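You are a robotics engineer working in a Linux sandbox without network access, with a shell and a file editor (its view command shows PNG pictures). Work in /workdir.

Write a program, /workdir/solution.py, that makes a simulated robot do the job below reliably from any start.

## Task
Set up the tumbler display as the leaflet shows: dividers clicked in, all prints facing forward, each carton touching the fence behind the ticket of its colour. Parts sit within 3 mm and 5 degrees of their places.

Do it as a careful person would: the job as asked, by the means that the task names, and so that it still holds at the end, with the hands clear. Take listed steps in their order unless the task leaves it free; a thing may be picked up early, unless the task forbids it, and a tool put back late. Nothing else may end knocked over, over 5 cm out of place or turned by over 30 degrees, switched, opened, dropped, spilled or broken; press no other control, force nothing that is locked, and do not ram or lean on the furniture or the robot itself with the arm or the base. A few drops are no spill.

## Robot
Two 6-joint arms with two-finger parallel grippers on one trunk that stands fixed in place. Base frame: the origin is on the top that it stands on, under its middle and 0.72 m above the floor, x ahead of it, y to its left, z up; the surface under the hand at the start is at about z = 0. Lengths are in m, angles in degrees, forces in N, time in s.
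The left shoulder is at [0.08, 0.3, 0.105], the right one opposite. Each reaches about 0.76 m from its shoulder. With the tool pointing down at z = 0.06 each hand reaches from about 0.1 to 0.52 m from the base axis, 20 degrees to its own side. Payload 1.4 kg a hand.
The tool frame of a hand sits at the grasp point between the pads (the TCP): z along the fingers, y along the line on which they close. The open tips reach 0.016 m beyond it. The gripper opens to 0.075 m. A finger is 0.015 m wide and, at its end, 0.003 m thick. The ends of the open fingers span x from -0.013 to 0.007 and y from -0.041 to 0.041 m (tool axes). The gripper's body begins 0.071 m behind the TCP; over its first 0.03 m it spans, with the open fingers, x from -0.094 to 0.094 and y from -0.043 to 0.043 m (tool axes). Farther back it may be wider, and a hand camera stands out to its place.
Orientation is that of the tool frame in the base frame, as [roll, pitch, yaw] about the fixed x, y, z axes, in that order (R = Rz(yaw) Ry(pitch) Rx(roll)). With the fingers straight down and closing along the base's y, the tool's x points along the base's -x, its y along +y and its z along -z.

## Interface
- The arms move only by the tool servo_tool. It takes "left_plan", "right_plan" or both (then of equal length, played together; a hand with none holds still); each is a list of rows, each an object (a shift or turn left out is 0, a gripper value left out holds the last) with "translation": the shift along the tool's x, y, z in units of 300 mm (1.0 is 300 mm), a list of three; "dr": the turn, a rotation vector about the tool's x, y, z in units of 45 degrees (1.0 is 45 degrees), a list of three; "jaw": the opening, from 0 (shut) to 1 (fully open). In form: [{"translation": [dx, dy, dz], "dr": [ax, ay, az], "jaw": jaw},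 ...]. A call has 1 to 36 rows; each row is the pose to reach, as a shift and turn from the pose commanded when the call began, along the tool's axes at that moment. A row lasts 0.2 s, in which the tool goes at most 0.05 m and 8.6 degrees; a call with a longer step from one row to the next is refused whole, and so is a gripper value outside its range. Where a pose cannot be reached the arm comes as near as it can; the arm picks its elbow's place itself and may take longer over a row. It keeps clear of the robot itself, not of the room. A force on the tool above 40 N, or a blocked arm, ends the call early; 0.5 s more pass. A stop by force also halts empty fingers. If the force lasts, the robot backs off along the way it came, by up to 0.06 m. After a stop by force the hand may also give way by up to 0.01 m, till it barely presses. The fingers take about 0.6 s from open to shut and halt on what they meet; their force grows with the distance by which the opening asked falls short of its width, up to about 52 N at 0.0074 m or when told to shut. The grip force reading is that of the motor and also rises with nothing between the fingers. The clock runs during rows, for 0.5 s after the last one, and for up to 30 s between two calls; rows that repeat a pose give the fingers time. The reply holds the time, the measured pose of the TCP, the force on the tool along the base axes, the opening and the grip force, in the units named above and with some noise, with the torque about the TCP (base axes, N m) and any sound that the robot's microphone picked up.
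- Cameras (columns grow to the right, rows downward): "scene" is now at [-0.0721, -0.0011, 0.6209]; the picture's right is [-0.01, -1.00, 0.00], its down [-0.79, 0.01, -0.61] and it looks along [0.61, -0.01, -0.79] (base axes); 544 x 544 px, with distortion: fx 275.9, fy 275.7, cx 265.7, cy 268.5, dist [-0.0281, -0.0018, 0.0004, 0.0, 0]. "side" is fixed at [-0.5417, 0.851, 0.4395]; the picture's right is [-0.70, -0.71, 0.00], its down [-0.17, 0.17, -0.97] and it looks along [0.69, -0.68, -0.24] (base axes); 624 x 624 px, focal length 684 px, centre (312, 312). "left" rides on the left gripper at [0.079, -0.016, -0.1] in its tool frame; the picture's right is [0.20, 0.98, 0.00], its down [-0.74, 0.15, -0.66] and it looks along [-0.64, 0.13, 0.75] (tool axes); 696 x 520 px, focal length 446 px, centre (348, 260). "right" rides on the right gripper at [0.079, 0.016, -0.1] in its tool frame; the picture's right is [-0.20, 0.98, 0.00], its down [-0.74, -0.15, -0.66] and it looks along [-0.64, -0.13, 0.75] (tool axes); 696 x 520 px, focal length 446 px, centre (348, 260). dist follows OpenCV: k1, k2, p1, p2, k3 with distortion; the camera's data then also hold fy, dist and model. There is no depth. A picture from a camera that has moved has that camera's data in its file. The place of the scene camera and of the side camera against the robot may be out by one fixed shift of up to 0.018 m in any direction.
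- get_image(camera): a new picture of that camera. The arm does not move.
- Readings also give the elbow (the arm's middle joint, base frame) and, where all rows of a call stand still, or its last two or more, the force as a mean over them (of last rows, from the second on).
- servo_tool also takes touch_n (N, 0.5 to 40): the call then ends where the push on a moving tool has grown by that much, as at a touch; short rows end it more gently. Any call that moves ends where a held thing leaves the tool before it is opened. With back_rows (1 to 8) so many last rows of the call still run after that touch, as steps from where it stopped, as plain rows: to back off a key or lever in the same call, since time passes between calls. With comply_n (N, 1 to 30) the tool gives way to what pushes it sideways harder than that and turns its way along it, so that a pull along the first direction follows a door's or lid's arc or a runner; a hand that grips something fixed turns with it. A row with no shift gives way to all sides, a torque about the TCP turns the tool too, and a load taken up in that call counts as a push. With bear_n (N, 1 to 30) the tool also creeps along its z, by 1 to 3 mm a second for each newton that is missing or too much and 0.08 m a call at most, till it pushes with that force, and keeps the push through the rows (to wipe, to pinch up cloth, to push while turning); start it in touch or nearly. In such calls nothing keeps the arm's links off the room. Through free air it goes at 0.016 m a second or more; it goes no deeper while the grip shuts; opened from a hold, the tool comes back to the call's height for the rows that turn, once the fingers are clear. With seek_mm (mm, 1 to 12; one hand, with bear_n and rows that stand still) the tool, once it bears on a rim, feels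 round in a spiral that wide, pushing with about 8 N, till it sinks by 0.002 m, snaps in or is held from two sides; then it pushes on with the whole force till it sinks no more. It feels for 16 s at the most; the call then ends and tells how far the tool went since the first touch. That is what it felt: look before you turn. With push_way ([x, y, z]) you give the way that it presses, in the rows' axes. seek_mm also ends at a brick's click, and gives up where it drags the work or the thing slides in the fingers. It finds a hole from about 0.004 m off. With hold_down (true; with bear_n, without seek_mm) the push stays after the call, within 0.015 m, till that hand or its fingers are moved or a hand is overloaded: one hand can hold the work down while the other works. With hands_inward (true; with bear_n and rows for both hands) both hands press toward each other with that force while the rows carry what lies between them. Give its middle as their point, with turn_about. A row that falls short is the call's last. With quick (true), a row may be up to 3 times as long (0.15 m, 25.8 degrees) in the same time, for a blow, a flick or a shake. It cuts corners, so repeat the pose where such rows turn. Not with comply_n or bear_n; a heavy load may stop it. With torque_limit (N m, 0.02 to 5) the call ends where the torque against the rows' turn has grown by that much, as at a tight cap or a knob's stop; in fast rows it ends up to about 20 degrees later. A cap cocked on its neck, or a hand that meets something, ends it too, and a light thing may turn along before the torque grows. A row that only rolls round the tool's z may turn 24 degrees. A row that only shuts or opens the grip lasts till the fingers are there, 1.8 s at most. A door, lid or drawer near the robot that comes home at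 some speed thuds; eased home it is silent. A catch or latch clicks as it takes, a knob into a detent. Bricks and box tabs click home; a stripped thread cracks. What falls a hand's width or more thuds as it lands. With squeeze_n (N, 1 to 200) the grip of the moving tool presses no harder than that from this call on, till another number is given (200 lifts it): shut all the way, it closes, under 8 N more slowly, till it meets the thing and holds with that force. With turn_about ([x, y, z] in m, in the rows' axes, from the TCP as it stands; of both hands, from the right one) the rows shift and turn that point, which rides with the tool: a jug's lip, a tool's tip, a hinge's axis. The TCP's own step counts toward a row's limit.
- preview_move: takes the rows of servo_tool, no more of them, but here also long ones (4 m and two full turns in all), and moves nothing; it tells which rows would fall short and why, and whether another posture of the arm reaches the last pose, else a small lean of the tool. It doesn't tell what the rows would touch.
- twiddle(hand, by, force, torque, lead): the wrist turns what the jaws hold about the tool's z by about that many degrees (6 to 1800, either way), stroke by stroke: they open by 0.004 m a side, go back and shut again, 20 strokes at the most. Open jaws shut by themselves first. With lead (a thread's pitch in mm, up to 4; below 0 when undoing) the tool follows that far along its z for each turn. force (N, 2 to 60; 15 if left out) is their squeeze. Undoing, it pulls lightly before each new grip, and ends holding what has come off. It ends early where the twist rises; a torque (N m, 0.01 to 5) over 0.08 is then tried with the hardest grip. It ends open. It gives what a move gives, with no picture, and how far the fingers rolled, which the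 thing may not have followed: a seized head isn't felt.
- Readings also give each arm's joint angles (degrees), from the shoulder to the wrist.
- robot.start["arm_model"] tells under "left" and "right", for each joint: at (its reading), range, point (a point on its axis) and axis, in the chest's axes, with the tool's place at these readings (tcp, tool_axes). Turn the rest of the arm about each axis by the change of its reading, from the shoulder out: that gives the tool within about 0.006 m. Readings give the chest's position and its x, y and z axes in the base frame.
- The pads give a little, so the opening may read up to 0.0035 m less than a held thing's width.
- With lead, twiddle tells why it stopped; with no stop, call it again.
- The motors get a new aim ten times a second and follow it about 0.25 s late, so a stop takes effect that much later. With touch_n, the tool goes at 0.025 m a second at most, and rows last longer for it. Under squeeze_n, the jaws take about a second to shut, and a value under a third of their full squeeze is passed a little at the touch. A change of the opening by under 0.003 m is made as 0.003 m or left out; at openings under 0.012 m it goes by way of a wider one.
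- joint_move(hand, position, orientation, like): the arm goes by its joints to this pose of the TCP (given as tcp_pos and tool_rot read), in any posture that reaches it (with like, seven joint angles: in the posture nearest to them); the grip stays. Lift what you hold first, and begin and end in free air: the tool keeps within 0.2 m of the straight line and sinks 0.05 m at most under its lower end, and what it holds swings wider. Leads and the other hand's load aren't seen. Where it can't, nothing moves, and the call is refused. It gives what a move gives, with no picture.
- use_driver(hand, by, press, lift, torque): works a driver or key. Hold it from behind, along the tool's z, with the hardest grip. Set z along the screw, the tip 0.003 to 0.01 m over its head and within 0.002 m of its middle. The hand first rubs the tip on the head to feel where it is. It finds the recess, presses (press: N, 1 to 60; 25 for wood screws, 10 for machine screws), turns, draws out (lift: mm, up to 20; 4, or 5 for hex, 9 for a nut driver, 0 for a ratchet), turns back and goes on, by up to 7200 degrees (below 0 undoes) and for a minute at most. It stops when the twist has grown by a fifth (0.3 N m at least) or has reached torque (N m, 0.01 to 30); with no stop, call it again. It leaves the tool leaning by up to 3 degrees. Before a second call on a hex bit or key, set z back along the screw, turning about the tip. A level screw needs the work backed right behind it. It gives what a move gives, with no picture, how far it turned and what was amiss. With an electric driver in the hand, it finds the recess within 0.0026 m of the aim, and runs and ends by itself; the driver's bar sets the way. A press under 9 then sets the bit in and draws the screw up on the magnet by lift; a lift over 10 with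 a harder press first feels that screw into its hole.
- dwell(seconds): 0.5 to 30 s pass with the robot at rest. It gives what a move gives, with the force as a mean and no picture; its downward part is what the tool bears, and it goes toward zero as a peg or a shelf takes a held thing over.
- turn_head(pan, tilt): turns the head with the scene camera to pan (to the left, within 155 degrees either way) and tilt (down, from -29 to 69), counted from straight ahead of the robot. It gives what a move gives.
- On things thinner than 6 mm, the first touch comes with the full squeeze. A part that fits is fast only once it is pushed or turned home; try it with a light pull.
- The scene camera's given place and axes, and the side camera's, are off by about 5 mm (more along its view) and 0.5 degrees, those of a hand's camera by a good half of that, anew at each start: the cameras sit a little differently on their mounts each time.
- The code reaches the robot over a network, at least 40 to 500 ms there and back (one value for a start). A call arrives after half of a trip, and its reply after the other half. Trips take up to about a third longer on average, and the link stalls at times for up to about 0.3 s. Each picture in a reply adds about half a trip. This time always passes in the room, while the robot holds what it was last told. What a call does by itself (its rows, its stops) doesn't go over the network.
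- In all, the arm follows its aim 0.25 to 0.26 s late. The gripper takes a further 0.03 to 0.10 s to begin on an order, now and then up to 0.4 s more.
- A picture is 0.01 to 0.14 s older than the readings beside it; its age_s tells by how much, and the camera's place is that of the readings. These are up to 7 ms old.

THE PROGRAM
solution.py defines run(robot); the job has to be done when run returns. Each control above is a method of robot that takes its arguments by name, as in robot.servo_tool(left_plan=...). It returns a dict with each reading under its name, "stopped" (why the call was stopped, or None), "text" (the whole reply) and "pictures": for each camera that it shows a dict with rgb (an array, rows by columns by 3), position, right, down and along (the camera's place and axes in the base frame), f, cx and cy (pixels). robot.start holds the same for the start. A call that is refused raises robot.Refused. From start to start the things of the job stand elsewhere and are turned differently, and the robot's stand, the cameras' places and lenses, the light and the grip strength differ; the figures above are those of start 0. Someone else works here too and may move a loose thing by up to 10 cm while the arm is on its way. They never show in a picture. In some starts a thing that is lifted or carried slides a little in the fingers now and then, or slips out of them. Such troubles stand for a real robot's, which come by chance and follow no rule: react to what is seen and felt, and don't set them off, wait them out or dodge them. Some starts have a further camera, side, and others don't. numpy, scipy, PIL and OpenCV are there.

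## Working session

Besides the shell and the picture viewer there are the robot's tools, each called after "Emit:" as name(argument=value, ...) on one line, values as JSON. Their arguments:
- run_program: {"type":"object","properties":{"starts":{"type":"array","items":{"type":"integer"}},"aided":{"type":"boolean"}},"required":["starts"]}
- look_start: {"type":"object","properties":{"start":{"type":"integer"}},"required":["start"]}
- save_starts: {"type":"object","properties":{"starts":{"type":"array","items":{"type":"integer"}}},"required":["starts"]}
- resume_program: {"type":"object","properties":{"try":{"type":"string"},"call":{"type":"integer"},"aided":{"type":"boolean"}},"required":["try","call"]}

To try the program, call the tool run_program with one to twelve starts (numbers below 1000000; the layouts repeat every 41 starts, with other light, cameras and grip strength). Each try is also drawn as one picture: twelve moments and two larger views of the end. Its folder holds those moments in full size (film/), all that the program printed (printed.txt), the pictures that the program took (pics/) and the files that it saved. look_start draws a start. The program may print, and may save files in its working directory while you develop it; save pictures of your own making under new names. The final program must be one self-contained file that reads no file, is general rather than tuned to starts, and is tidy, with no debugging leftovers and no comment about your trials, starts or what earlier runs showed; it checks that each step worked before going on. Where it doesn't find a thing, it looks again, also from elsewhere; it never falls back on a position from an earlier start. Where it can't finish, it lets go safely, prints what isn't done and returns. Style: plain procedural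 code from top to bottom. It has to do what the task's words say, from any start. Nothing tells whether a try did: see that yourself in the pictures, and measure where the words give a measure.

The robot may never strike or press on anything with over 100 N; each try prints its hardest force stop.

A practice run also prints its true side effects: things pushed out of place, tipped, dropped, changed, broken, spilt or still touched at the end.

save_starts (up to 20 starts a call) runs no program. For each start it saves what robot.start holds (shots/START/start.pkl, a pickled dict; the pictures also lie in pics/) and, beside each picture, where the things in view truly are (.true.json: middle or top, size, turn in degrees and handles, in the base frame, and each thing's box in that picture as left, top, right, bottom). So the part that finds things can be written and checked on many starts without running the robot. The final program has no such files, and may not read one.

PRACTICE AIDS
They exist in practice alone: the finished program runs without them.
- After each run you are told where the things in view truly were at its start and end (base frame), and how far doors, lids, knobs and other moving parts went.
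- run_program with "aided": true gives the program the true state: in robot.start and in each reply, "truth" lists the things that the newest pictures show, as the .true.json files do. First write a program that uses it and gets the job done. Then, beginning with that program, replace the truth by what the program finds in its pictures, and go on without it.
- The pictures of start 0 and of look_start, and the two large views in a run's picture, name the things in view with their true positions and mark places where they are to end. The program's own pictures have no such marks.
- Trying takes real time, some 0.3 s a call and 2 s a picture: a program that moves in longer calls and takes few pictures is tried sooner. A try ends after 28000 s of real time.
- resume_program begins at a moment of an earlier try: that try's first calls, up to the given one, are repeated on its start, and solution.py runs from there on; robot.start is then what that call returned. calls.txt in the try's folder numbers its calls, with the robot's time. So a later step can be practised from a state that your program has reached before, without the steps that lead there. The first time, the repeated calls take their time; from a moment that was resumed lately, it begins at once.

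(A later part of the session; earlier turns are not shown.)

```bash
cd /workdir; ls; wc -l src/*
```

```text
dev
pics
runs
shots
solution.py
src
start0
tab.py
  183 src/a_geometry.py
   85 src/b_shapes.py
  182 src/c_vision.py
  172 src/d_belief.py
  194 src/e_motion.py
   56 src/f_looking.py
  160 src/f_search.py
  120 src/g_grasps.py
  189 src/h_parts.py
   66 src/i_cartons.py
  169 src/j_deck.py
  140 src/l_survey.py
  118 src/m_steps.py
   19 src/z_run.py
 1853 total
```

```bash
cd /workdir; cat src/a_geometry.py src/b_shapes.py
```

```text
from contextlib import suppress

import cv2
import numpy as np
from numpy.linalg import inv, norm
from scipy.ndimage import grey_erosion
from scipy.optimize import linear_sum_assignment
from scipy.spatial.transform import Rotation

MM, DEG = 0.001, np.pi / 180
RANDOM = np.random.default_rng(1)

# ---------------------------------------------------------------- poses


def turn(axis, angle):
    """The pose (or poses) turned about the x, y or z axis."""
    angle = np.asarray(angle, float)
    T = np.zeros(angle.shape + (4, 4))
    i, j = (axis + 1) % 3, (axis + 2) % 3
    T[..., axis, axis] = T[..., 3, 3] = 1
    T[..., i, i] = T[..., j, j] = np.cos(angle)
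    T[..., j, i] = np.sin(angle)
    T[..., i, j] = -np.sin(angle)
    return T


def shift(x=0.0, y=0.0, z=0.0):
    p = np.stack(np.broadcast_arrays(x, y, z), -1)
    T = np.zeros(p.shape[:-1] + (4, 4)) + np.eye(4)
    T[..., :3, 3] = p
    return T


def place(x, y, yaw, z=0.0):
    return shift(x, y, z) @ turn(2, yaw)


def pose(R, p):
    T = np.eye(4)
    T[:3, :3], T[:3, 3] = Rotation.from_matrix(R).as_matrix(), p
    return T


def nudge(v):
    """The pose for a shift v[:3] and a rotation vector v[3:]."""
    T = shift(*v[:3])
    T[:3, :3] = Rotation.from_rotvec(v[3:]).as_matrix()
    return T


def twist(T):
    """The shift and the rotation vector of a pose."""
    return np.r_[T[:3, 3], Rotation.from_matrix(T[:3, :3]).as_rotvec()]


def carry(T, points):
    return points @ np.swapaxes(T[..., :3, :3], -1, -2) + T[..., None, :3, 3]


def yaw_of(T):
    return np.arctan2(T[..., 1, 0], T[..., 0, 0])


def wrap(angle):
    return (angle + np.pi) % (2 * np.pi) - np.pi


# ---------------------------------------------------------------- the arms

HANDS = ('left', 'right')
SIDE = {'left': -1, 'right': 1}
BASE = {'left': np.array([0.06, 0.3, 0.105]), 'right': np.array([0.06, -0.3, 0.105])}
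SHOULDER, UPPER, FORE, WRIST, BEND = 0.02, 0.264, 0.25224, 0.0745, 0.24005
TOOL = np.array([0.044, 0.0, 0.1657])
LOW = np.array([-148, -88, 22, -88, -80, -118]) * DEG
HIGH = np.array([148, 118, 175, 88, 80, 118]) * DEG
OPENING = 0.075


def joint_frames(hand, q):
    """The frame after each of the six joints, and then the tool."""
    q = np.moveaxis(np.asarray(q, float), -1, 0)
    frames = [shift(*BASE[hand]) @ turn(2, q[0])]
    frames.append(frames[-1] @ shift(SHOULDER) @ turn(1, q[1]))
    frames.append(frames[-1] @ shift(z=UPPER) @ turn(1, q[2] - BEND))
    frames.append(frames[-1] @ shift(z=FORE) @ turn(1, q[3] + BEND))
    frames.append(frames[-1] @ shift(z=WRIST) @ turn(0, q[4]))
    frames.append(frames[-1] @ turn(2, q[5]))
    return frames + [frames[-1] @ shift(*TOOL)]


def fk(hand, q):
    return joint_frames(hand, q)[6]


def ik(hand, T):
    """Joint angles for tool poses. A pose out of reach gives an elbow beyond its limit."""
    R = T[..., :3, :3]
    w = T[..., :3, 3] - R @ TOOL - BASE[hand]
    pan = np.arctan2(w[..., 1], w[..., 0])
    M = turn(2, -pan)[..., :3, :3] @ R
    pitch = np.arctan2(M[..., 0, 2], M[..., 2, 2]) % (2 * np.pi)
    r = np.hypot(w[..., 0], w[..., 1]) - SHOULDER - WRIST * np.sin(pitch)
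    z = w[..., 2] - WRIST * np.cos(pitch)
    elbow = np.arccos(np.clip((r * r + z * z - UPPER ** 2 - FORE ** 2) / (2 * UPPER * FORE), -1, 1))
    lift = np.arctan2(r, z) - np.arctan2(FORE * np.sin(elbow), UPPER + FORE * np.cos(elbow))
    return np.stack([pan, lift, elbow + BEND, pitch - lift - elbow - BEND,
                     -np.arcsin(np.clip(M[..., 1, 2], -1, 1)), np.arctan2(M[..., 1, 0], M[..., 1, 1])], -1)


def jacobian(hand, q):
    """Shift and turn of the tool, along the base axes, for a turn of each joint."""
    frames = joint_frames(hand, q)
    axes = np.stack([F[..., :3, k] for F, k in zip(frames, (2, 1, 1, 1, 0, 2))], -2)
    levers = frames[6][..., None, :3, 3] - np.stack([F[..., :3, 3] for F in frames[:6]], -2)
    return np.swapaxes(np.concatenate([np.cross(axes, levers), axes], -1), -1, -2)


def angles_near(hand, T, q):
    """The joint angles for the tool pose T that lie next to q."""
    weight = np.repeat([1, 0.1], 3)
    for _ in range(2):
        now = fk(hand, q)
        miss = np.r_[T[:3, 3] - now[:3, 3], twist(T @ inv(now))[3:]] * weight
        J = jacobian(hand, q) * weight[:, None]
        q = q + np.linalg.solve(J.T @ J + 1e-5 * np.eye(6), J.T @ miss)
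    return q


def slack(q):
    """Degrees that are left to the nearest joint limit."""
    return np.minimum(q - LOW, HIGH - q).min(-1) / DEG


def camera_mount(hand):
    s = SIDE[hand]
    R = [[-0.2029 * s, -0.7386, -0.6429], [0.9792, -0.153 * s, -0.1332 * s], [0, -0.6565, 0.7543]]
    return pose(R, (0.0787, 0.01625 * s, -0.1))


# Balls (x, y, z, radius in mm) that cover the links, by the frame that they ride in.
LINK_BALLS = {1: [(0, 0, 70, 48), (0, 0, 130, 48), (0, 0, 190, 48), (0, 0, 264, 62)],
              2: [(-40, 0, 50, 50), (-32, 0, 105, 40), (-22, 0, 155, 40), (-11, 0, 205, 40), (0, 0, 252, 48)],
              3: [(-50, 0, 74, 38), (-72, 0, 74, 36), (-45, 0, 30, 30)]}
FINGER_BALLS = [(1, 0, 11, 5), (1, 1, 0, 6), (-8, 1, 0, 5), (0, 2, -15, 8), (-16, 2, -15, 8), (-3, 6, -32, 11),
                (-27, 6, -32, 11), (-6, 11, -52, 14), (-30, 11, -52, 14), (-48, 11, -55, 14)]
FINGERS = 2 * len(FINGER_BALLS)


def hand_balls(hand, width):
    s = SIDE[hand]
    balls = [(x, k * (y + width / 2 / MM), z, r) for x, y, z, r in FINGER_BALLS for k in (-1, 1)]
    balls += [(x, y, -81, 21) for x in (-11, -44, -77) for y in (-28, 0, 28)]
    balls += [(-85, y, -80, 12) for y in (-35, -12, 12, 35)] + [(-44, 0, z, 32) for z in (-115, -145, -175, -195)]
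    balls += [(88, 18 * s, -113, 21), (58, 14 * s, -117, 12), (34, 10 * s, -119, 12), (8, 6 * s, -120, 12)]
    return np.array(balls) * MM


def arm_balls(hand, q, at_tool):
    """Centres and radii of the balls of a whole arm, with the given ones at its tool."""
    frames = joint_frames(hand, q)
    parts = [(frames[k], np.array(b) * MM) for k, b in LINK_BALLS.items()] + [(frames[6], at_tool)]
    return np.concatenate([carry(T, b[:, :3]) for T, b in parts], -2), np.concatenate([b[:, 3] for _, b in parts])


def box(T, size, at=(0, 0, 0)):
    """A box of a size in mm that stands on the point `at` (mm) of the frame T."""
    half = np.array(size) * MM / 2
    return inv(T @ shift(*np.array(at) * MM) @ shift(z=half[2])), half


def gap(centres, radii, boxes):
    """The least distance between each set of balls and the boxes."""
    points = np.ascontiguousarray(centres.reshape(-1, 3).T, np.float32)
    least = np.ones(points.shape[1], np.float32)
    for to_box, half in boxes:
        to_box = to_box.astype(np.float32)
        d = np.abs(to_box[:3, :3] @ points + to_box[:3, 3:]) - half[:, None].astype(np.float32)
        out = np.maximum(d, 0)
        least = np.minimum(least, np.sqrt((out * out).sum(0)) + np.minimum(d.max(0), 0))
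    return (least.reshape(centres.shape[:-1]) - radii).min(-1)

# ---------------------------------------------------------------- shapes of the things
# In mm, in a frame at the middle of a thing's foot: x along it, z up, its front toward -y.

SIZE = {'deck': (250, 172, 18), 'header': (210, 4, 190), 'divider': (108, 4, 56), 'fence': (210, 3, 36),
        'ticket': (48, 3, 38), 'carton': (56, 56, 125)}
RIDGE = ((224, 12, 38), (0, 72, 0))
# Slots in the deck: middle, length along x and y, and height of the rim.
DECK_SLOTS = ([(0, 72, 211.4, 5.2, 38), (0, -52, 211.6, 4.2, 18)]
              + [(x, 8, 5.2, 81.2, 18) for x in (-99, -33, 33, 99)] + [(x, -75, 49.3, 4.2, 18) for x in (-66, 0, 66)])


def ring(x, y, length, width, z):
    corners = [(x + a * length / 2, y + b * width / 2, z) for a, b in ((-1, -1), (1, -1), (1, 1), (-1, 1))]
    return [(corners[i - 1], corners[i]) for i in range(4)]


def box_edges(size, at=(0, 0, 0)):
    low, high = ring(at[0], at[1], *size[:2], at[2]), ring(at[0], at[1], *size[:2], at[2] + size[2])
    return low + high + [(a[0], b[0]) for a, b in zip(low, high)]


def shape(edges, blocks, step=4, darks=()):
    """Points along the edges with their directions, and the solid blocks.
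    A dark edge has a dark hollow to its left, seen from above."""
    points, ways, dark = [], [], []
    for k, (a, b) in enumerate(np.array(list(edges) + list(darks), float)):
        n = max(1, int(norm(b - a) / step))
        points += [a + (b - a) * (i + 0.5) / n for i in range(n)]
        ways += [(b - a) / norm(b - a)] * n
        dark += [k >= len(edges)] * n
    return {'points': np.array(points) * MM, 'ways': np.array(ways), 'dark': np.array(dark), 'blocks': blocks}


def plate(size, radius=0, tab=None):
    """An upright plate with round upper corners, which may stand on a tab (length, height)."""
    length, thick, height = size
    foot, low = tab or (length, 0)
    half = [(0, 0), (foot / 2, 0), (foot / 2, low), (length / 2, low)]
    half += [(length / 2 - radius * (1 - np.cos(a)), height - radius * (1 - np.sin(a))) for a in np.arange(4) * 30 * DEG]
    half.append((0, height))
    lines = [(a, b) for a, b in zip(half, half[1:]) if a != b]
    edges = [((k * a[0], y, a[1]), (k * b[0], y, b[1])) for a, b in lines for k in (-1, 1) for y in (-thick / 2, thick / 2)]
    corners = {half[1], half[3], half[-2]} - ({half[-2]} if radius else set())
    edges += [((k * x, -thick / 2, z), (k * x, thick / 2, z)) for x, z in corners for k in (-1, 1)]
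    blocks = [((min(foot, length - 2 * radius), thick, height), (0, 0, 0)),
              ((length, thick, height - low - radius), (0, 0, low))]
    return shape(edges, blocks[:2 if radius else 1], 2 + length / 100)


def joined(parts):
    """One shape for several, each at its pose."""
    return {'points': np.vstack([carry(T, part['points']) for part, T in parts]),
            'ways': np.vstack([part['ways'] @ T[:3, :3].T for part, T in parts]),
            'dark': np.concatenate([part['dark'] for part, _ in parts])}


def block(size, at=(0, 0, 0)):
    return shape(box_edges(size, at), [(size, at)], 3)


SHAPES = {
    'deck': shape(box_edges(SIZE['deck']) + box_edges((224, 12, 20), (0, 72, 18)) + [((-125, -64, 18), (125, -64, 18))],
                  [(SIZE['deck'], (0, 0, 0)), RIDGE], 5, sum((ring(*slot) for slot in DECK_SLOTS), [])),
    'header': plate(SIZE['header']),
    'divider': plate(SIZE['divider'], 11.5, (80, 10)),
    'fence': plate(SIZE['fence'], 5),
    'ticket': plate(SIZE['ticket']),
    'carton': block(SIZE['carton']),
    'header rack': block((227, 71, 21), (0, -22.5, 0)),
    'divider rack': block((100, 150, 15.5)),
    'ticket rack': block((192, 26, 15)),
    'leaflet stand': shape([((-210, 0, 0), (210, 0, 0))], []),
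    'leaflet': block((420, 3, 306)),
    'spot': shape(ring(0, 0, 200, 200, 20) + ring(0, 0, 70, 70, 20), []),
}

# Room that the arms stay out of: what stands behind the header's rack and behind the leaflet isn't known.
KEEP_OUT = {'header rack': [((700, 400, 150), (-100, 320, 0))], 'leaflet': [((420, 250, 306), (0, 125, 0))]}
LEAFLET_LEAN = turn(0, -30 * DEG)
# The parts that stand in each rack, with the places of their slots.
RACKS = {'header rack': {'header': shift(z=0.005), 'fence': shift(0, -0.046, 0.005)},
         'divider rack': {f'divider {k + 1}': shift(0, 0.04 * k - 0.06, 0.006) for k in range(4)},
         'ticket rack': {f'ticket {k + 1}': shift(0.062 * (k - 1), 0, 0.005) for k in range(3)},
         'leaflet stand': {'leaflet': LEAFLET_LEAN}}
```

```bash
cd /workdir; cat src/e_motion.py
```

```text
# ---------------------------------------------------------------- moving an arm

ROOM = [box(shift(z=-1), (4000, 4000, 1000)), box(shift(-0.04), (150, 80, 700)), box(np.eye(4), (100, 100, 100))]
PARKED = {hand: np.array([-25 * SIDE[hand], -30, 72, 48, 0, 0]) * DEG for hand in HANDS}
STIFFNESS = np.array([80, 80, 80, 10, 10, 10])
SHORT = 'the arm did not get there'
EMPTY = 0.0012
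WEIGHT = {'header': 0.45, 'carton': 1.0}
FRICTION = np.array([0.12, 0.25, 0.14, 0.16, 0.18, 0.16]) * DEG


class Trouble(Exception):
    """A step did not work."""


def other(hand):
    return HANDS[1 - HANDS.index(hand)]


def read(reply):
    for hand, arm in ARMS.items():
        R = Rotation.from_euler('xyz', reply[hand + '_tool_rot'], degrees=True).as_matrix()
        q = (np.array(reply[hand + '_joint angles'])[[0, 1, 3, 4, 5, 6]] - (0, 0, 0, 0, 90, 0)) * DEG
        q[[0, 4, 5]] *= SIDE[hand]
        arm['q'] = angles_near(hand, pose(R, reply[hand + '_tcp_pos']), q)
        arm['width'] = reply[hand + '_gripper_width']
        arm['force'] = np.array(reply[hand + '_contact_force'])


def check_grips():
    """Notes a part that has left the fingers as lost somewhere under them."""
    for hand in HANDS:
        for name in riders_of(hand):
            if ARMS[hand]['width'] < max(EMPTY, SIZE[THINGS[name]['kind']][1] * MM - 0.008):
                here = pose_of(name)
                set_thing(name, None, place(*here[:2, 3], yaw_of(here)), ON_TABLE, lost=True)
                raise Trouble(f'the {name} slipped out of the fingers')


def send(hand, aims, opening=None, **options):
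    """Gives the motors these angles, a row each. Tells why the arm stopped early, if it did."""
    arm = ARMS[hand]
    for first in range(0, len(aims), 36):
        part = aims[first:first + 36]
        steps = [twist(inv(fk(hand, arm['aim'])) @ T) for T in fk(hand, part)]
        rows = [{'translation': list(v[:3] / 0.3), 'dr': list(v[3:] / (45 * DEG))} for v in steps]
        if opening is not None:
            rows[0]['jaw'] = float(np.clip(opening / OPENING, 0, 1))
        reply = WORLD['robot'].servo_tool(**{hand + '_plan': rows}, **options)
        DEV.sent(hand, part, opening, options, reply)  #D
        read(reply)
        arm['aim'] = part[-1]
        arm['heard'] += reply['text']
        check_grips()
        if reply['stopped'] or 'out of reach' in reply['text']:
            DEV.say('  stopped:', reply['stopped'], [x for x in reply['text'].splitlines() if 'short' in x])  #D
            arm['aim'] = arm['q']
            return reply['stopped'] or SHORT
    return None


def in_rows(hand, way, step, angle):
    """Spaces rows along a finely sampled way, so that the tool goes at most a step and an angle from row to row."""
    D = inv(fk(hand, way[:-1])) @ fk(hand, way[1:])
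    turns = Rotation.from_matrix(D[:, :3, :3]).magnitude()
    count = np.r_[0, np.cumsum(np.maximum(norm(D[:, :3, 3], axis=1) / step, turns / (angle * DEG)) + 1e-6)]
    marks = np.linspace(0, count[-1], int(count[-1]) + 2)[1:]
    return np.stack([np.interp(marks, count, angles) for angles in way.T], 1)


def drive(hand, way, step=0.008, angle=3, pushes=0, **options):
    """Takes the arm through true joint angles. The soft joints' aim leads by their friction and by their load:
    what the hand holds, and the pushes that it is to give (forces, and torques about the origin)."""
    arm, tools = ARMS[hand], fk(hand, way)
    pushes = pushes + np.zeros((len(way), 6))
    for name in riders_of(hand):
        kind = THINGS[name]['kind']
        middle = (tools @ THINGS[name]['at'] @ shift(z=SIZE[kind][2] * MM / 2))[:, :3, 3]
        pushes += np.c_[0 * middle + (0, 0, 1), np.cross(middle, (0, 0, 1))] * WEIGHT.get(kind, 0)
    pushes[:, 3:] -= np.cross(tools[:, :3, 3], pushes[:, :3])
    way = motor_angles(hand, way) + np.einsum('nij,ni->nj', jacobian(hand, way), pushes) / STIFFNESS
    aims = [arm['aim']]
    for before, now in zip(np.vstack([arm['aim'] - FRICTION * arm['lead'], way]), way):
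        arm['lead'] = np.clip(arm['lead'] + (now - before) / (0.06 * DEG), -1, 1)
        aims.append(np.clip(now + FRICTION * arm['lead'], LOW - 6 * DEG * (np.arange(6) % 2 == 0), HIGH + 1.5 * DEG))
    return send(hand, in_rows(hand, np.array(aims), step, angle), **options)


def between(A, B):
    """Poses along the straight line from A to B."""
    v = twist(inv(A) @ B)
    count = int(max(norm(v[:3]) / (4 * MM), norm(v[3:]) / DEG)) + 3
    return A @ small_moves(np.linspace(0, 1, count + 1)[1:, None] * v)


def glide(hand, goals, step=0.008, pushes=None, **options):
    """Takes the tool along straight lines through these poses, each with its push. With pushes, the first
    pose is where it should be already."""
    if pushes is None:
        goals, pushes = [pose_of(hand)] + goals, np.zeros((len(goals) + 1, 6))
    lines = [between(A, B) for A, B in zip(goals, goals[1:])]
    way = ik(hand, np.concatenate(lines))
    if slack(way).min() < -7:
        raise Trouble('a pose is out of reach')
    pushes = np.vstack([np.linspace(a, b, len(line) + 1)[1:] for a, b, line in zip(pushes, pushes[1:], lines)])
    return drive(hand, way, step, pushes=pushes, **options)


def push(force, T):
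    """A force along the axes of the frame T at its origin, as a force and a torque about the base frame's."""
    force = T[:3, :3] @ force
    return np.r_[force, np.cross(T[:3, 3], force)]


def grip(hand, opening, squeeze=200):
    send(hand, np.array([ARMS[hand]['aim']] * 3), opening, squeeze_n=squeeze)


def obstacles(*left_out):
    """Boxes for all that stands in the room, but for these things."""
    standing = [name for name, thing in THINGS.items() if thing['on'] not in HANDS and name not in left_out]
    zones = [box(pose_of(name), *zone) for name in standing for zone in KEEP_OUT.get(THINGS[name]['kind'], [])]
    return ROOM + boxes_of(standing) + zones + WORLD['unknown']


def load_balls(name):
    """Balls along the edges of a held thing, in the tool's frame."""
    points = THINGS[name]['shape']['points']
    points = points[np.unique(np.round(points / 0.025), axis=0, return_index=True)[1]]
    return np.c_[carry(THINGS[name]['at'], points), np.full(len(points), 0.003)]


def clearance(hand, q, at_tool, boxes, others=True):
    """How far the arm at these angles is from the boxes and from what the robot keeps free round itself."""
    centres, radii = arm_balls(hand, q, at_tool)
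    least = gap(centres, radii, boxes)
    tool, size = centres[..., -len(at_tool):, :], at_tool[:, 3]
    foot = tool - BASE[hand]
    foot[..., 2] = np.maximum(foot[..., 2], 0)
    frames = joint_frames(hand, q)
    least = np.minimum(least, ((frames[4][..., :3, 3] - BASE[hand]) * frames[0][..., :3, 0]).sum(-1) - 0.03)
    upper = carry(inv(frames[1]), tool)
    upper[..., 2] -= np.clip(upper[..., 2], 0, UPPER)
    least = np.minimum(least, (np.minimum(norm(foot, axis=-1) - 0.066, norm(upper, axis=-1) - 0.05) - size).min(-1))
    rest = joint_frames(other(hand), true_angles(other(hand)) if others else PARKED[other(hand)])
    return np.minimum(least, gap(centres, radii, [box(shift(*BASE[other(hand)]), (130, 130, 150), (0, 0, -105)),
                                                  box(rest[1], (150, 150, 350), (0, 0, -10)),
                                                  box(rest[2], (170, 140, 330), (-20, 0, -10)),
                                                  box(rest[6], (260, 150, 300), (5, 0, -260))]))


def find_way(hand, start, goal, at_tool, boxes):
    """A way between two sets of joint angles that keeps clear of the room, and how clear it is all along."""
    need = min(0.015, *(clearance(hand, np.array([start, goal]), at_tool, boxes) - 0.003))
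    marks = np.r_[np.linspace(0, 1, 10)[1:] ** 2, np.linspace(1, 2, 9)[1:], 3 - np.linspace(1, 0, 10)[1:] ** 2]
    blend = np.maximum(0, 1 - np.abs(marks[:, None] - np.arange(4)))
    for scatters in ((0, 25, 15, 8, 30, 12, 6), (50, 30, 15, 8, 20, 10, 4), (70, 40, 25, 12, 30, 15, 6)) * 2:
        best = np.linspace(start, goal, 4)
        for attempt, scatter in enumerate(scatters):
            ways = np.repeat(best[None], 70 if scatter else 1, 0)
            noise = RANDOM.normal(size=(len(ways) - 1, 2, 6)) * 0.6 + RANDOM.normal(size=(len(ways) - 1, 1, 6)) * 0.8
            ways[1:, 1:3] = np.clip(ways[1:, 1:3] + noise * scatter * DEG * (0.5, 0.8, 0.8, 1, 0.6, 0.6),
                                    LOW + 6 * DEG, HIGH - 6 * DEG)
            gaps = clearance(hand, blend @ ways, at_tool, boxes)
            lengths = norm(np.diff(blend @ ways, axis=1, prepend=ways[:, :1]), axis=-1)
            risk = 2500 * np.maximum(0, 0.045 - gaps) ** 2 + 2000 * np.maximum(0, need + 0.001 - gaps)
            best = ways[(lengths * (1 + risk) + 0.02 * risk).sum(1).argmin()]
            way = np.vstack([np.linspace(a, b, 40, endpoint=False) for a, b in zip(best, best[1:])] + [goal])
            gaps = clearance(hand, way, at_tool, boxes)
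            if gaps.min() >= need and (attempt >= 3 or gaps[20:-20].min() > min(0.03, need + 0.012)):
                DEV.say('    travel', hand, attempt, 'gap', g(gaps[[0, 30, 60, 90, -1]] / MM, 0), g(gaps.min() / MM), g(goal / DEG, 0))  #D
                return way, gaps
    DEV.say('  no way', hand, g(gaps[::10] / MM, 0), g(start / DEG, 0), g(goal / DEG, 0))  #D
    raise Trouble('there is no clear way for the arm')


def travel(hand, goal, opening=None):
    """Takes the arm to these true joint angles."""
    at_tool = np.vstack([hand_balls(hand, max(ARMS[hand]['width'], opening or 0))]
                        + [load_balls(name) for name in riders_of(hand)])
    for _ in range(3):
        way, gaps = find_way(hand, true_angles(hand), goal, at_tool, obstacles() + boxes_of(riders_of(other(hand))))
        stop = drive(hand, way, np.clip(gaps * 0.9, 0.012, 0.044), 7.5, opening=opening)
        if not stop and np.abs(ARMS[hand]['aim'] - ARMS[hand]['q']).max() < 4 * DEG:
            return
        ARMS[hand]['aim'] = ARMS[hand]['q']
        if stop and stop != SHORT:
            break
    raise Trouble(stop or SHORT)


def park(hand):
    if np.abs(true_angles(hand) - PARKED[hand]).max() > 10 * DEG:
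        travel(hand, PARKED[hand])
```

```bash
cd /workdir; cat src/c_vision.py src/d_belief.py
```

```text
# ---------------------------------------------------------------- fitting shapes to pictures

WAYS = 8
FINGER_PARTS = [[(5, 0, 16), (6.3, 3, 16), (-7, 0, 16), (-7, 3, 16), (6.3, 7.5, -11), (6.3, 0, -11), (-29, 0, -11)],
                [(6.3, 7.5, -11), (6.3, 0, -11), (-29, 0, -11), (6.5, 29, -62), (6.5, 0, -62), (-70, 0, -62)]]


def make_view(picture):
    """Prepares a picture: straightened, with the distance to the nearest edge of each direction
    and with the depth up to which each pixel has a free view."""
    rgb = np.ascontiguousarray(picture['rgb'], np.uint8)
    K = np.array([[picture['f'], 0, picture['cx']], [0, picture.get('fy', picture['f']), picture['cy']], [0, 0, 1]])
    clear = np.zeros(rgb.shape[:2], np.uint8)
    clear[4:-4, 4:-4] = 1
    if picture.get('dist') is not None:
        rgb, clear = (cv2.undistort(a, K, np.array(picture['dist'], float)) for a in (rgb, clear))
    smooth = cv2.GaussianBlur(rgb.astype(np.float32), (0, 0), 0.8)
    tone = np.sqrt(smooth + 12) * 0.2
    gx, gy = cv2.Sobel(tone, -1, 1, 0) / 4, cv2.Sobel(tone, -1, 0, 1) / 4
    best = (gx * gx + gy * gy).argmax(2)[..., None]
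    gx, gy = (np.take_along_axis(g, best, 2)[..., 0] for g in (gx, gy))
    weak = max(0.03, 3.5 * np.median(np.hypot(gx, gy)))
    edge = cv2.Canny((gx * 4000).astype(np.int16), (gy * 4000).astype(np.int16), weak * 4000, weak * 6500,
                     L2gradient=True) > 0
    way = np.arctan2(gy, gx) * WAYS / np.pi
    far = [cv2.distanceTransform((~(edge & (np.abs((way - k + WAYS / 2) % WAYS - WAYS / 2) < 0.85))).astype(np.uint8),
                                 cv2.DIST_L2, 3) for k in range(WAYS)]
    T = pose(np.c_[picture['right'], picture['down'], picture['along']], picture['position'])
    return {'rgb': smooth, 'tone': tone, 'far': np.stack(far), 'weak': weak, 'K': K, 'T': T,
            'free': clear * np.float32(9)}


def project(view, points):
    """Pixels of points that are given in the camera's frame."""
    return points[..., :2] / np.maximum(points[..., 2:], 0.005) * np.diag(view['K'])[:2] + view['K'][:2, 2]


def pixel(image, uv):
    """The image's values at these pixels; the border stands for what lies outside."""
    u = np.clip(np.rint(uv[..., 0]), 0, image.shape[1] - 1).astype(int)
    v = np.clip(np.rint(uv[..., 1]), 0, image.shape[0] - 1).astype(int)
    return image[v, u]


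def mask_fingers(view, mount, width):
    mask = np.zeros(view['free'].shape, np.uint8)
    for part in FINGER_PARTS:
        for side in (-1, 1):
            corners = (np.array(part) * MM + (0, width / 2, 0)) * (1, side, 1)
            cv2.fillConvexPoly(mask, cv2.convexHull(project(view, carry(inv(mount), corners)).astype(np.int32)), 1)
    mask[455:] = 1
    view['free'][cv2.dilate(mask, np.ones((9, 9))) > 0] = 0


def mask_balls(view, centres, radii):
    """Marks what lies behind these balls (in the camera's frame) as hidden."""
    depth = np.full_like(view['free'], 9)
    for k in np.argsort(-centres[:, 2]):
        if centres[k, 2] > 0.5 * norm(centres[k]):
            size = view['K'][0, 0] * (radii[k] + 0.004) * norm(centres[k]) / centres[k, 2] ** 2
            cv2.circle(depth, project(view, centres[k]).astype(int).tolist(), int(size) + 1, centres[k, 2], -1)
    view['free'] = np.minimum(view['free'], depth)


def hidden(points, eye, boxes):
    """Which of the points the boxes hide from the eye."""
    out = np.zeros(len(points), bool)
    for to_box, half in boxes:
        p = carry(to_box, points)
        ray = carry(to_box, eye[None]) - p + 1e-12
        a, b = (0.0001 - half - p) / ray, (half - 0.0001 - p) / ray
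        enter, leave = np.minimum(a, b).max(1), np.maximum(a, b).min(1)
        out |= (enter < leave) & (leave > 0) & (enter < 1)
    return out


def small_moves(v):
    """Poses for many shifts v[:, :3] and rotation vectors v[:, 3:]."""
    T = shift(*v[:, :3].T)
    T[:, :3, :3] = Rotation.from_rotvec(v[:, 3:]).as_matrix()
    return T


def in_sight(view, model, T, boxes):
    """The model's points that the camera can see with the thing at T, in its frame: which, where, and normals."""
    points = carry(T, model['points'])
    uv = project(view, points)
    along = project(view, points + model['ways'] @ T[:3, :3].T * MM) - uv
    normals = along[:, ::-1] * (1, -1) / (norm(along, axis=1)[:, None] + 1e-9)
    seen = (points[:, 2] > 0.02) & (points[:, 2] < pixel(view['free'], uv))
    seen &= norm(along, axis=1) * points[:, 2] > 0.135 * MM * view['K'][0, 0]
    seen[seen] = ~hidden(model['points'][seen], inv(T)[:3, 3], boxes)
    return np.flatnonzero(seen), uv[seen], normals[seen]


def edge_offsets(view, uv, normals, dark, reach):
    """How far along its normal each point lies from an edge in the picture, and whether there is one."""
    steps = np.arange(-reach - 1.5, reach + 1.6, 0.5)
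    at = (uv[:, None] + steps[:, None] * normals[:, None]).astype(np.float32)
    side = (normals[:, None, ::-1] * (1.2, -1.2)).astype(np.float32)
    line = sum(cv2.remap(view['tone'], at + k * side, None, cv2.INTER_LINEAR, borderMode=cv2.BORDER_REPLICATE)
               for k in (-1, 0, 1)) / 3
    change = line[:, 4:] - line[:, :-4]
    strength = np.where(dark[:, None], -change.mean(2), np.sqrt((change ** 2).mean(2)))
    steps, mid = steps[3:-3], strength[:, 1:-1]
    peak = (mid >= strength[:, :-2]) & (mid > strength[:, 2:]) & (mid > 0.6 * view['weak'])
    k = (peak * np.sqrt(np.abs(mid)) * np.exp(-(steps / reach) ** 2)).argmax(1)
    rows = np.arange(len(k))
    a, b, c = strength[rows, k], strength[rows, k + 1], strength[rows, k + 2]
    return steps[k] + np.clip(0.25 * (a - c) / (a - 2 * b + c - 1e-9), -0.5, 0.5), peak[rows, k]


def refine(view, model, T, spread, z, boxes):
    """Draws the model onto the edges near it. The pose is T moved by spread @ z, with z of unit variance."""
    info, share, count = np.eye(len(z)), 0.0, 0
    for reach in (5, 3.5, 2.5, 2):
        now = T @ nudge(spread @ z)
        k, uv, normals = in_sight(view, model, now, boxes)
        if len(k) < 8:
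            return z, info, 0.0, 0
        offsets, found = edge_offsets(view, uv, normals, model['dark'][k], reach)
        tries = T @ small_moves((z + 0.001 * np.eye(len(z))) @ spread.T)
        J = ((project(view, carry(tries, model['points'][k])) - uv) * normals).sum(2).T / 0.001
        step = np.zeros(len(z))
        for _ in range(4):
            miss = offsets - J @ step
            weight = found / (1 + (miss * 4 / reach) ** 2) / (1 + len(k) / 150)
            info = np.eye(len(z)) + J.T @ (J * weight[:, None])
            step = np.linalg.solve(info, J.T @ (weight * offsets) - z)
        z = z + step
        share, count = np.mean(found * np.exp(-(offsets - J @ step) ** 2 / 2)), len(k)
    return z, info, share, count


def fit(view, model, T, spread, boxes):
    """Finds a thing near the pose T in the camera's frame; the columns of spread are its likely errors.
    The boxes, in the thing's frame, may hide it. Gives z, its information, the share of the
    edge points that were found and their number."""
    n = spread.shape[1]
    k, uv, normals = in_sight(view, model, T, boxes)
    if len(k) < 8:
        return np.zeros(n), np.eye(n), 0.0, 0
    some = RANDOM.permutation(len(k))[:160]
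    points = model['points'][k[some]].astype(np.float32)
    ways = np.rint(np.arctan2(normals[some, 1], normals[some, 0]) * WAYS / np.pi).astype(int) % WAYS
    J = (project(view, carry(T @ small_moves(0.01 * spread.T), points)) - uv[some]).reshape(n, -1) / 0.01
    sizes, axes = np.linalg.eigh(J @ J.T / len(some))
    sizes = np.sqrt(np.maximum(sizes, 1e-9))
    axes, sizes = axes[:, sizes > 0.5], sizes[sizes > 0.5]
    rows, columns = view['free'].shape
    far = np.where(view['free'] > carry(T, points)[:, 2].mean(), view['far'], -1).reshape(-1, columns)
    Z, blur = np.zeros((1, len(sizes))), max(sizes.max(initial=0), 2.0)
    scatter, many = np.full(len(sizes), 1.3), 3000 if blur > 8 else 600
    while blur > 2:
        blur = max(min(blur * 0.5, 16), 2)
        Z = np.vstack([Z, Z[RANDOM.integers(len(Z), size=many)] + RANDOM.normal(size=(many, len(sizes))) * scatter])
        at = project(view, carry((T @ small_moves(Z @ (spread @ axes).T)).astype(np.float32), points))
        at[..., 1] = np.clip(at[..., 1], 0, rows - 1) + ways * rows
        distance = pixel(far, at)
        score = np.where(distance < 0, 0.3, np.maximum(0, 1 - distance / (2 * blur))).mean(1) - 0.003 * (Z * Z).sum(1)
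        order = np.argsort(-score)[:300]
        kept = []
        for i in order:
            if len(kept) < 12 and all(norm((Z[i] - Z[j]) * sizes) > blur for j in kept):
                kept.append(i)
        Z, scatter, many = Z[kept], np.minimum(0.55 * blur / sizes, 0.7), 1200
    fits = [refine(view, model, T, spread, axes @ z, boxes) for z in Z[:4]]
    return max(fits, key=lambda f: f[2] * min(1, f[3] / len(k)) ** 0.5 - 0.003 * f[0] @ f[0])


def finger_shape(hand, width):
    """The edges of the two fingers that stand out against the room in the hand's camera, in the tool's frame."""
    edges = []
    for side in (-1, 1):
        lines = [((6.1, 3.4, 12.5), (6.3, 7, -8)), ((6.3, 8.9, -14.5), (6.5, 19, -39))]
        if side * SIDE[hand] * 0.01625 < width / 2 - 0.004:
            lines += [((2.8, 0, 16.1), (-4.9, 0, 16)), ((-9.7, 0.1, 12.5), (-38.9, 1.1, -23.2))]
        for k, line in enumerate(lines):
            line = (np.array(line) + (0, width / 2 / MM, 0)) * (1, side, 1)
            edges.append(line[::side if k > 1 else -side])
    return shape([], [], 1.5, edges)

# ---------------------------------------------------------------- what is known of the room
# A Kalman filter holds the errors of the arms' joints and the poses of the cameras and the things.
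# Each thing rides on another ('on'): on the table (None), a rack, the deck or a hand.

THINGS = {}
ARMS = {}
WORLD = {'robot': None, 'errors': np.zeros((0, 0)), 'unknown': []}
JOINT_ERRORS = np.array([0.8, 0.7, 1.2, 1.6, 1.4, 2.6]) * DEG
JOINT_DRIFT = np.array([0.2, 0.2, 0.25, 0.35, 0.35, 0.35]) * DEG
TOOL_DRIFT = 3.5 * MM
# Usual doubts, in mm along and degrees about the three axes.
IN_HAND = (1.0, 0.3, 1.0, 0.3, 1.0, 0.3)
SLID = (8, 0.3, 10, 0.5, 7, 0.5)
ON_TABLE = (2, 2, 0, 0, 0, 1.5)
IN_SLOT = (0.5, 0.5, 0.5, 2.5, 0.5, 0.3)
# Mass (kg) and its middle for the links, by the frame that they ride in; how far each joint bends for a N m.
MASSES = {1: (1.5, (0, 0, 0.13)), 2: (1.0, (-0.02, 0, 0.13)), 3: (0.45, (-0.04, 0, 0.04)), 5: (0.9, (0, 0, 0.05))}
FLEX = np.array([0.05, 0.06, 0.2, 0.3, 0.5, 0.5]) * DEG


def new_slot():
    WORLD['errors'] = np.pad(WORLD['errors'], (0, 6))
    return slice(len(WORLD['errors']) - 6, len(WORLD['errors']))


def doubt(name, sizes):
    """Adds to the uncertainty of a thing: mm along and degrees about its own axes."""
    slot = THINGS[name]['slot']
    WORLD['errors'][slot, slot] += np.diag((np.array(sizes) * np.repeat([MM, DEG], 3)) ** 2)


def set_thing(name, on, at, sizes, **more):
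    """Puts a thing at a pose on another, with this uncertainty."""
    if name not in THINGS:
        THINGS[name] = {'slot': new_slot(), 'shape': None, 'kind': None}
    THINGS[name].update(on=on, at=at, **more)
    WORLD['errors'][THINGS[name]['slot']] = WORLD['errors'][:, THINGS[name]['slot']] = 0
    doubt(name, sizes)


def move_to(name, on, sizes):
    """Lets a thing ride on another from now on."""
    set_thing(name, on, inv(pose_of(on)) @ pose_of(name), sizes)


def displace(name, v, sizes):
    """Allows for a thing having been moved by about v, along and about its own axes."""
    THINGS[name]['at'] = THINGS[name]['at'] @ nudge(v)
    doubt(name, sizes)


def sag(hand, q):
    """How far the joints bend, unseen by their motors, under the arm's weight."""
    frames, J = joint_frames(hand, q), jacobian(hand, q)
    torque = np.zeros(np.shape(q))
    for k, (mass, middle) in MASSES.items():
        lever = carry(frames[k], np.array([middle])) - frames[6][..., None, :3, 3]
        rise = J[..., 2, :] + J[..., 3, :] * lever[..., 1] - J[..., 4, :] * lever[..., 0]
        torque -= 9.81 * mass * rise * (np.arange(6) <= k)
    return FLEX * torque


def true_angles(hand):
    return ARMS[hand]['q'] + ARMS[hand]['bias'] + sag(hand, ARMS[hand]['q'])


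def motor_angles(hand, q):
    return q - ARMS[hand]['bias'] - sag(hand, q)


def pose_of(name):
    if name is None:
        return np.eye(4)
    if name in HANDS:
        return fk(name, true_angles(name))
    return pose_of(THINGS[name]['on']) @ THINGS[name]['at']


def outward(T):
    """Turns small shifts and turns in the frame T into those of the outer frame."""
    R = T[:3, :3]
    return np.block([[R, np.cross(T[:3, 3], R.T).T], [np.zeros((3, 3)), R]])


def errors_of(name):
    """How each error in the filter shifts and turns a thing, in the base frame."""
    if name is None:
        return np.zeros((6, len(WORLD['errors'])))
    if name in HANDS:
        A = errors_of(None)
        A[:, ARMS[name]['slot']] = outward(shift(*pose_of(name)[:3, 3])) @ jacobian(name, true_angles(name))
        return A
    A = errors_of(THINGS[name]['on'])
    A[:, THINGS[name]['slot']] = outward(pose_of(name))
    return A


def doubt_between(name, on, T):
    """The covariance of a thing's pose against another, as shifts and turns in the frame T."""
    A = outward(inv(T)) @ (errors_of(name) - errors_of(on))
    return A @ WORLD['errors'] @ A.T


def boxes_of(names):
    return [box(pose_of(name), *part) for name in names if THINGS[name]['shape']
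            for part in THINGS[name]['shape']['blocks']]


def riders_of(name):
    return [part for part, thing in THINGS.items() if thing['on'] == name and thing['kind']]


def slid(name, sizes):
    """Allows for a held part having moved between the pads, by mm and degrees along the tool's axes."""
    A, slot = outward(inv(THINGS[name]['at'])), THINGS[name]['slot']
    WORLD['errors'][slot, slot] += A @ np.diag((np.array(sizes) * np.repeat([MM, DEG], 3)) ** 2) @ A.T


def locate(view, name, widely=True):
    """Looks for a thing in a view, near where it should be, and learns from it. Tells whether it is there.
    A held part counts as having slid if it fits clearly better that way."""
    camera, here = view['camera'], pose_of(name)
    T = inv(pose_of(camera)) @ here
    A = outward(inv(here)) @ (errors_of(name) - errors_of(camera))
    boxes = [(to_box @ here, half) for to_box, half in boxes_of(THINGS)]
    model = joined([(THINGS[name]['shape'], np.eye(4))]
                   + [(THINGS[part]['shape'], THINGS[part]['at']) for part in riders_of(name) if name != 'deck'])
    fits = []
    for sliding in (False, True):
        P = WORLD['errors'].copy()
        spread = np.linalg.cholesky(A @ P @ A.T + np.diag(np.repeat([0.05 * MM, 0.03 * DEG], 3) ** 2))
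        z, info, share, seen = fit(view, model, T, spread, boxes) if widely else refine(view, model, T, spread, np.zeros(6), boxes)
        fits.append((share - 0.003 * z @ z - sliding * (0.05 + 0.4 / (seen + 1) ** 0.5), P, spread, z, info, share, seen))
        if sliding or THINGS[name]['on'] not in HANDS or not THINGS[name]['kind'] or fits[0][0] > 0.88:
            break
        slid(name, SLID)
    _, P, spread, z, info, share, seen = max(fits, key=lambda f: f[0])
    found = (share - 0.45) * seen ** 0.5 >= 1.6 and seen >= 18 and z @ z < 40
    WORLD['errors'] = fits[0][1]
    DEV.located(view, name + '~' * (P is not fits[0][1]), model, T, T @ nudge(spread @ z), boxes, share, seen, z, found)  #D
    if found:
        gain = P @ A.T @ inv(spread).T
        for _ in range(2):
            left = twist(inv(T) @ (T @ nudge(spread @ z))) - twist(inv(T) @ inv(pose_of(camera)) @ pose_of(name))
            change = gain @ np.linalg.solve(spread, left)
            for thing in THINGS.values():
                thing['at'] = thing['at'] @ nudge(change[thing['slot']])
            for arm in ARMS.values():
                arm['bias'] = arm['bias'] + change[arm['slot']]
        WORLD['errors'] = P - gain @ (np.eye(6) - inv(info)) @ gain.T
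    return found


def take_view(eye):
    """A picture from the scene camera or from a hand's. The joints' errors drift as an arm moves."""
    view = make_view(WORLD['robot'].get_image(camera=eye)['pictures'][eye])
    view['camera'], view['bare'] = eye + ' camera', view['free'].copy()
    if eye in HANDS:
        ARMS[eye]['q'] = angles_near(eye, view['T'] @ inv(camera_mount(eye)), ARMS[eye]['q'])
        mask_fingers(view, THINGS[view['camera']]['at'], ARMS[eye]['width'])
    else:
        THINGS['head']['at'] = view['T']
    for hand, arm in ARMS.items():
        moved = norm(arm['q'] - arm['seen']) / DEG
        J = jacobian(hand, arm['q'])
        spread = np.c_[np.diag(JOINT_DRIFT), np.linalg.solve(J.T @ J + 1e-4 * np.eye(6), J[:3].T) * TOOL_DRIFT * min(1, moved / 30)]
        WORLD['errors'][arm['slot'], arm['slot']] += spread @ spread.T * (0.15 * (moved > 0.2) + min(1, moved / 30))
        arm['seen'] = arm['q']
        if hand != eye:
            centres, radii = arm_balls(hand, true_angles(hand), hand_balls(hand, arm['width']))
            mask_balls(view, carry(inv(pose_of(view['camera'])), centres), radii)
    return view
```

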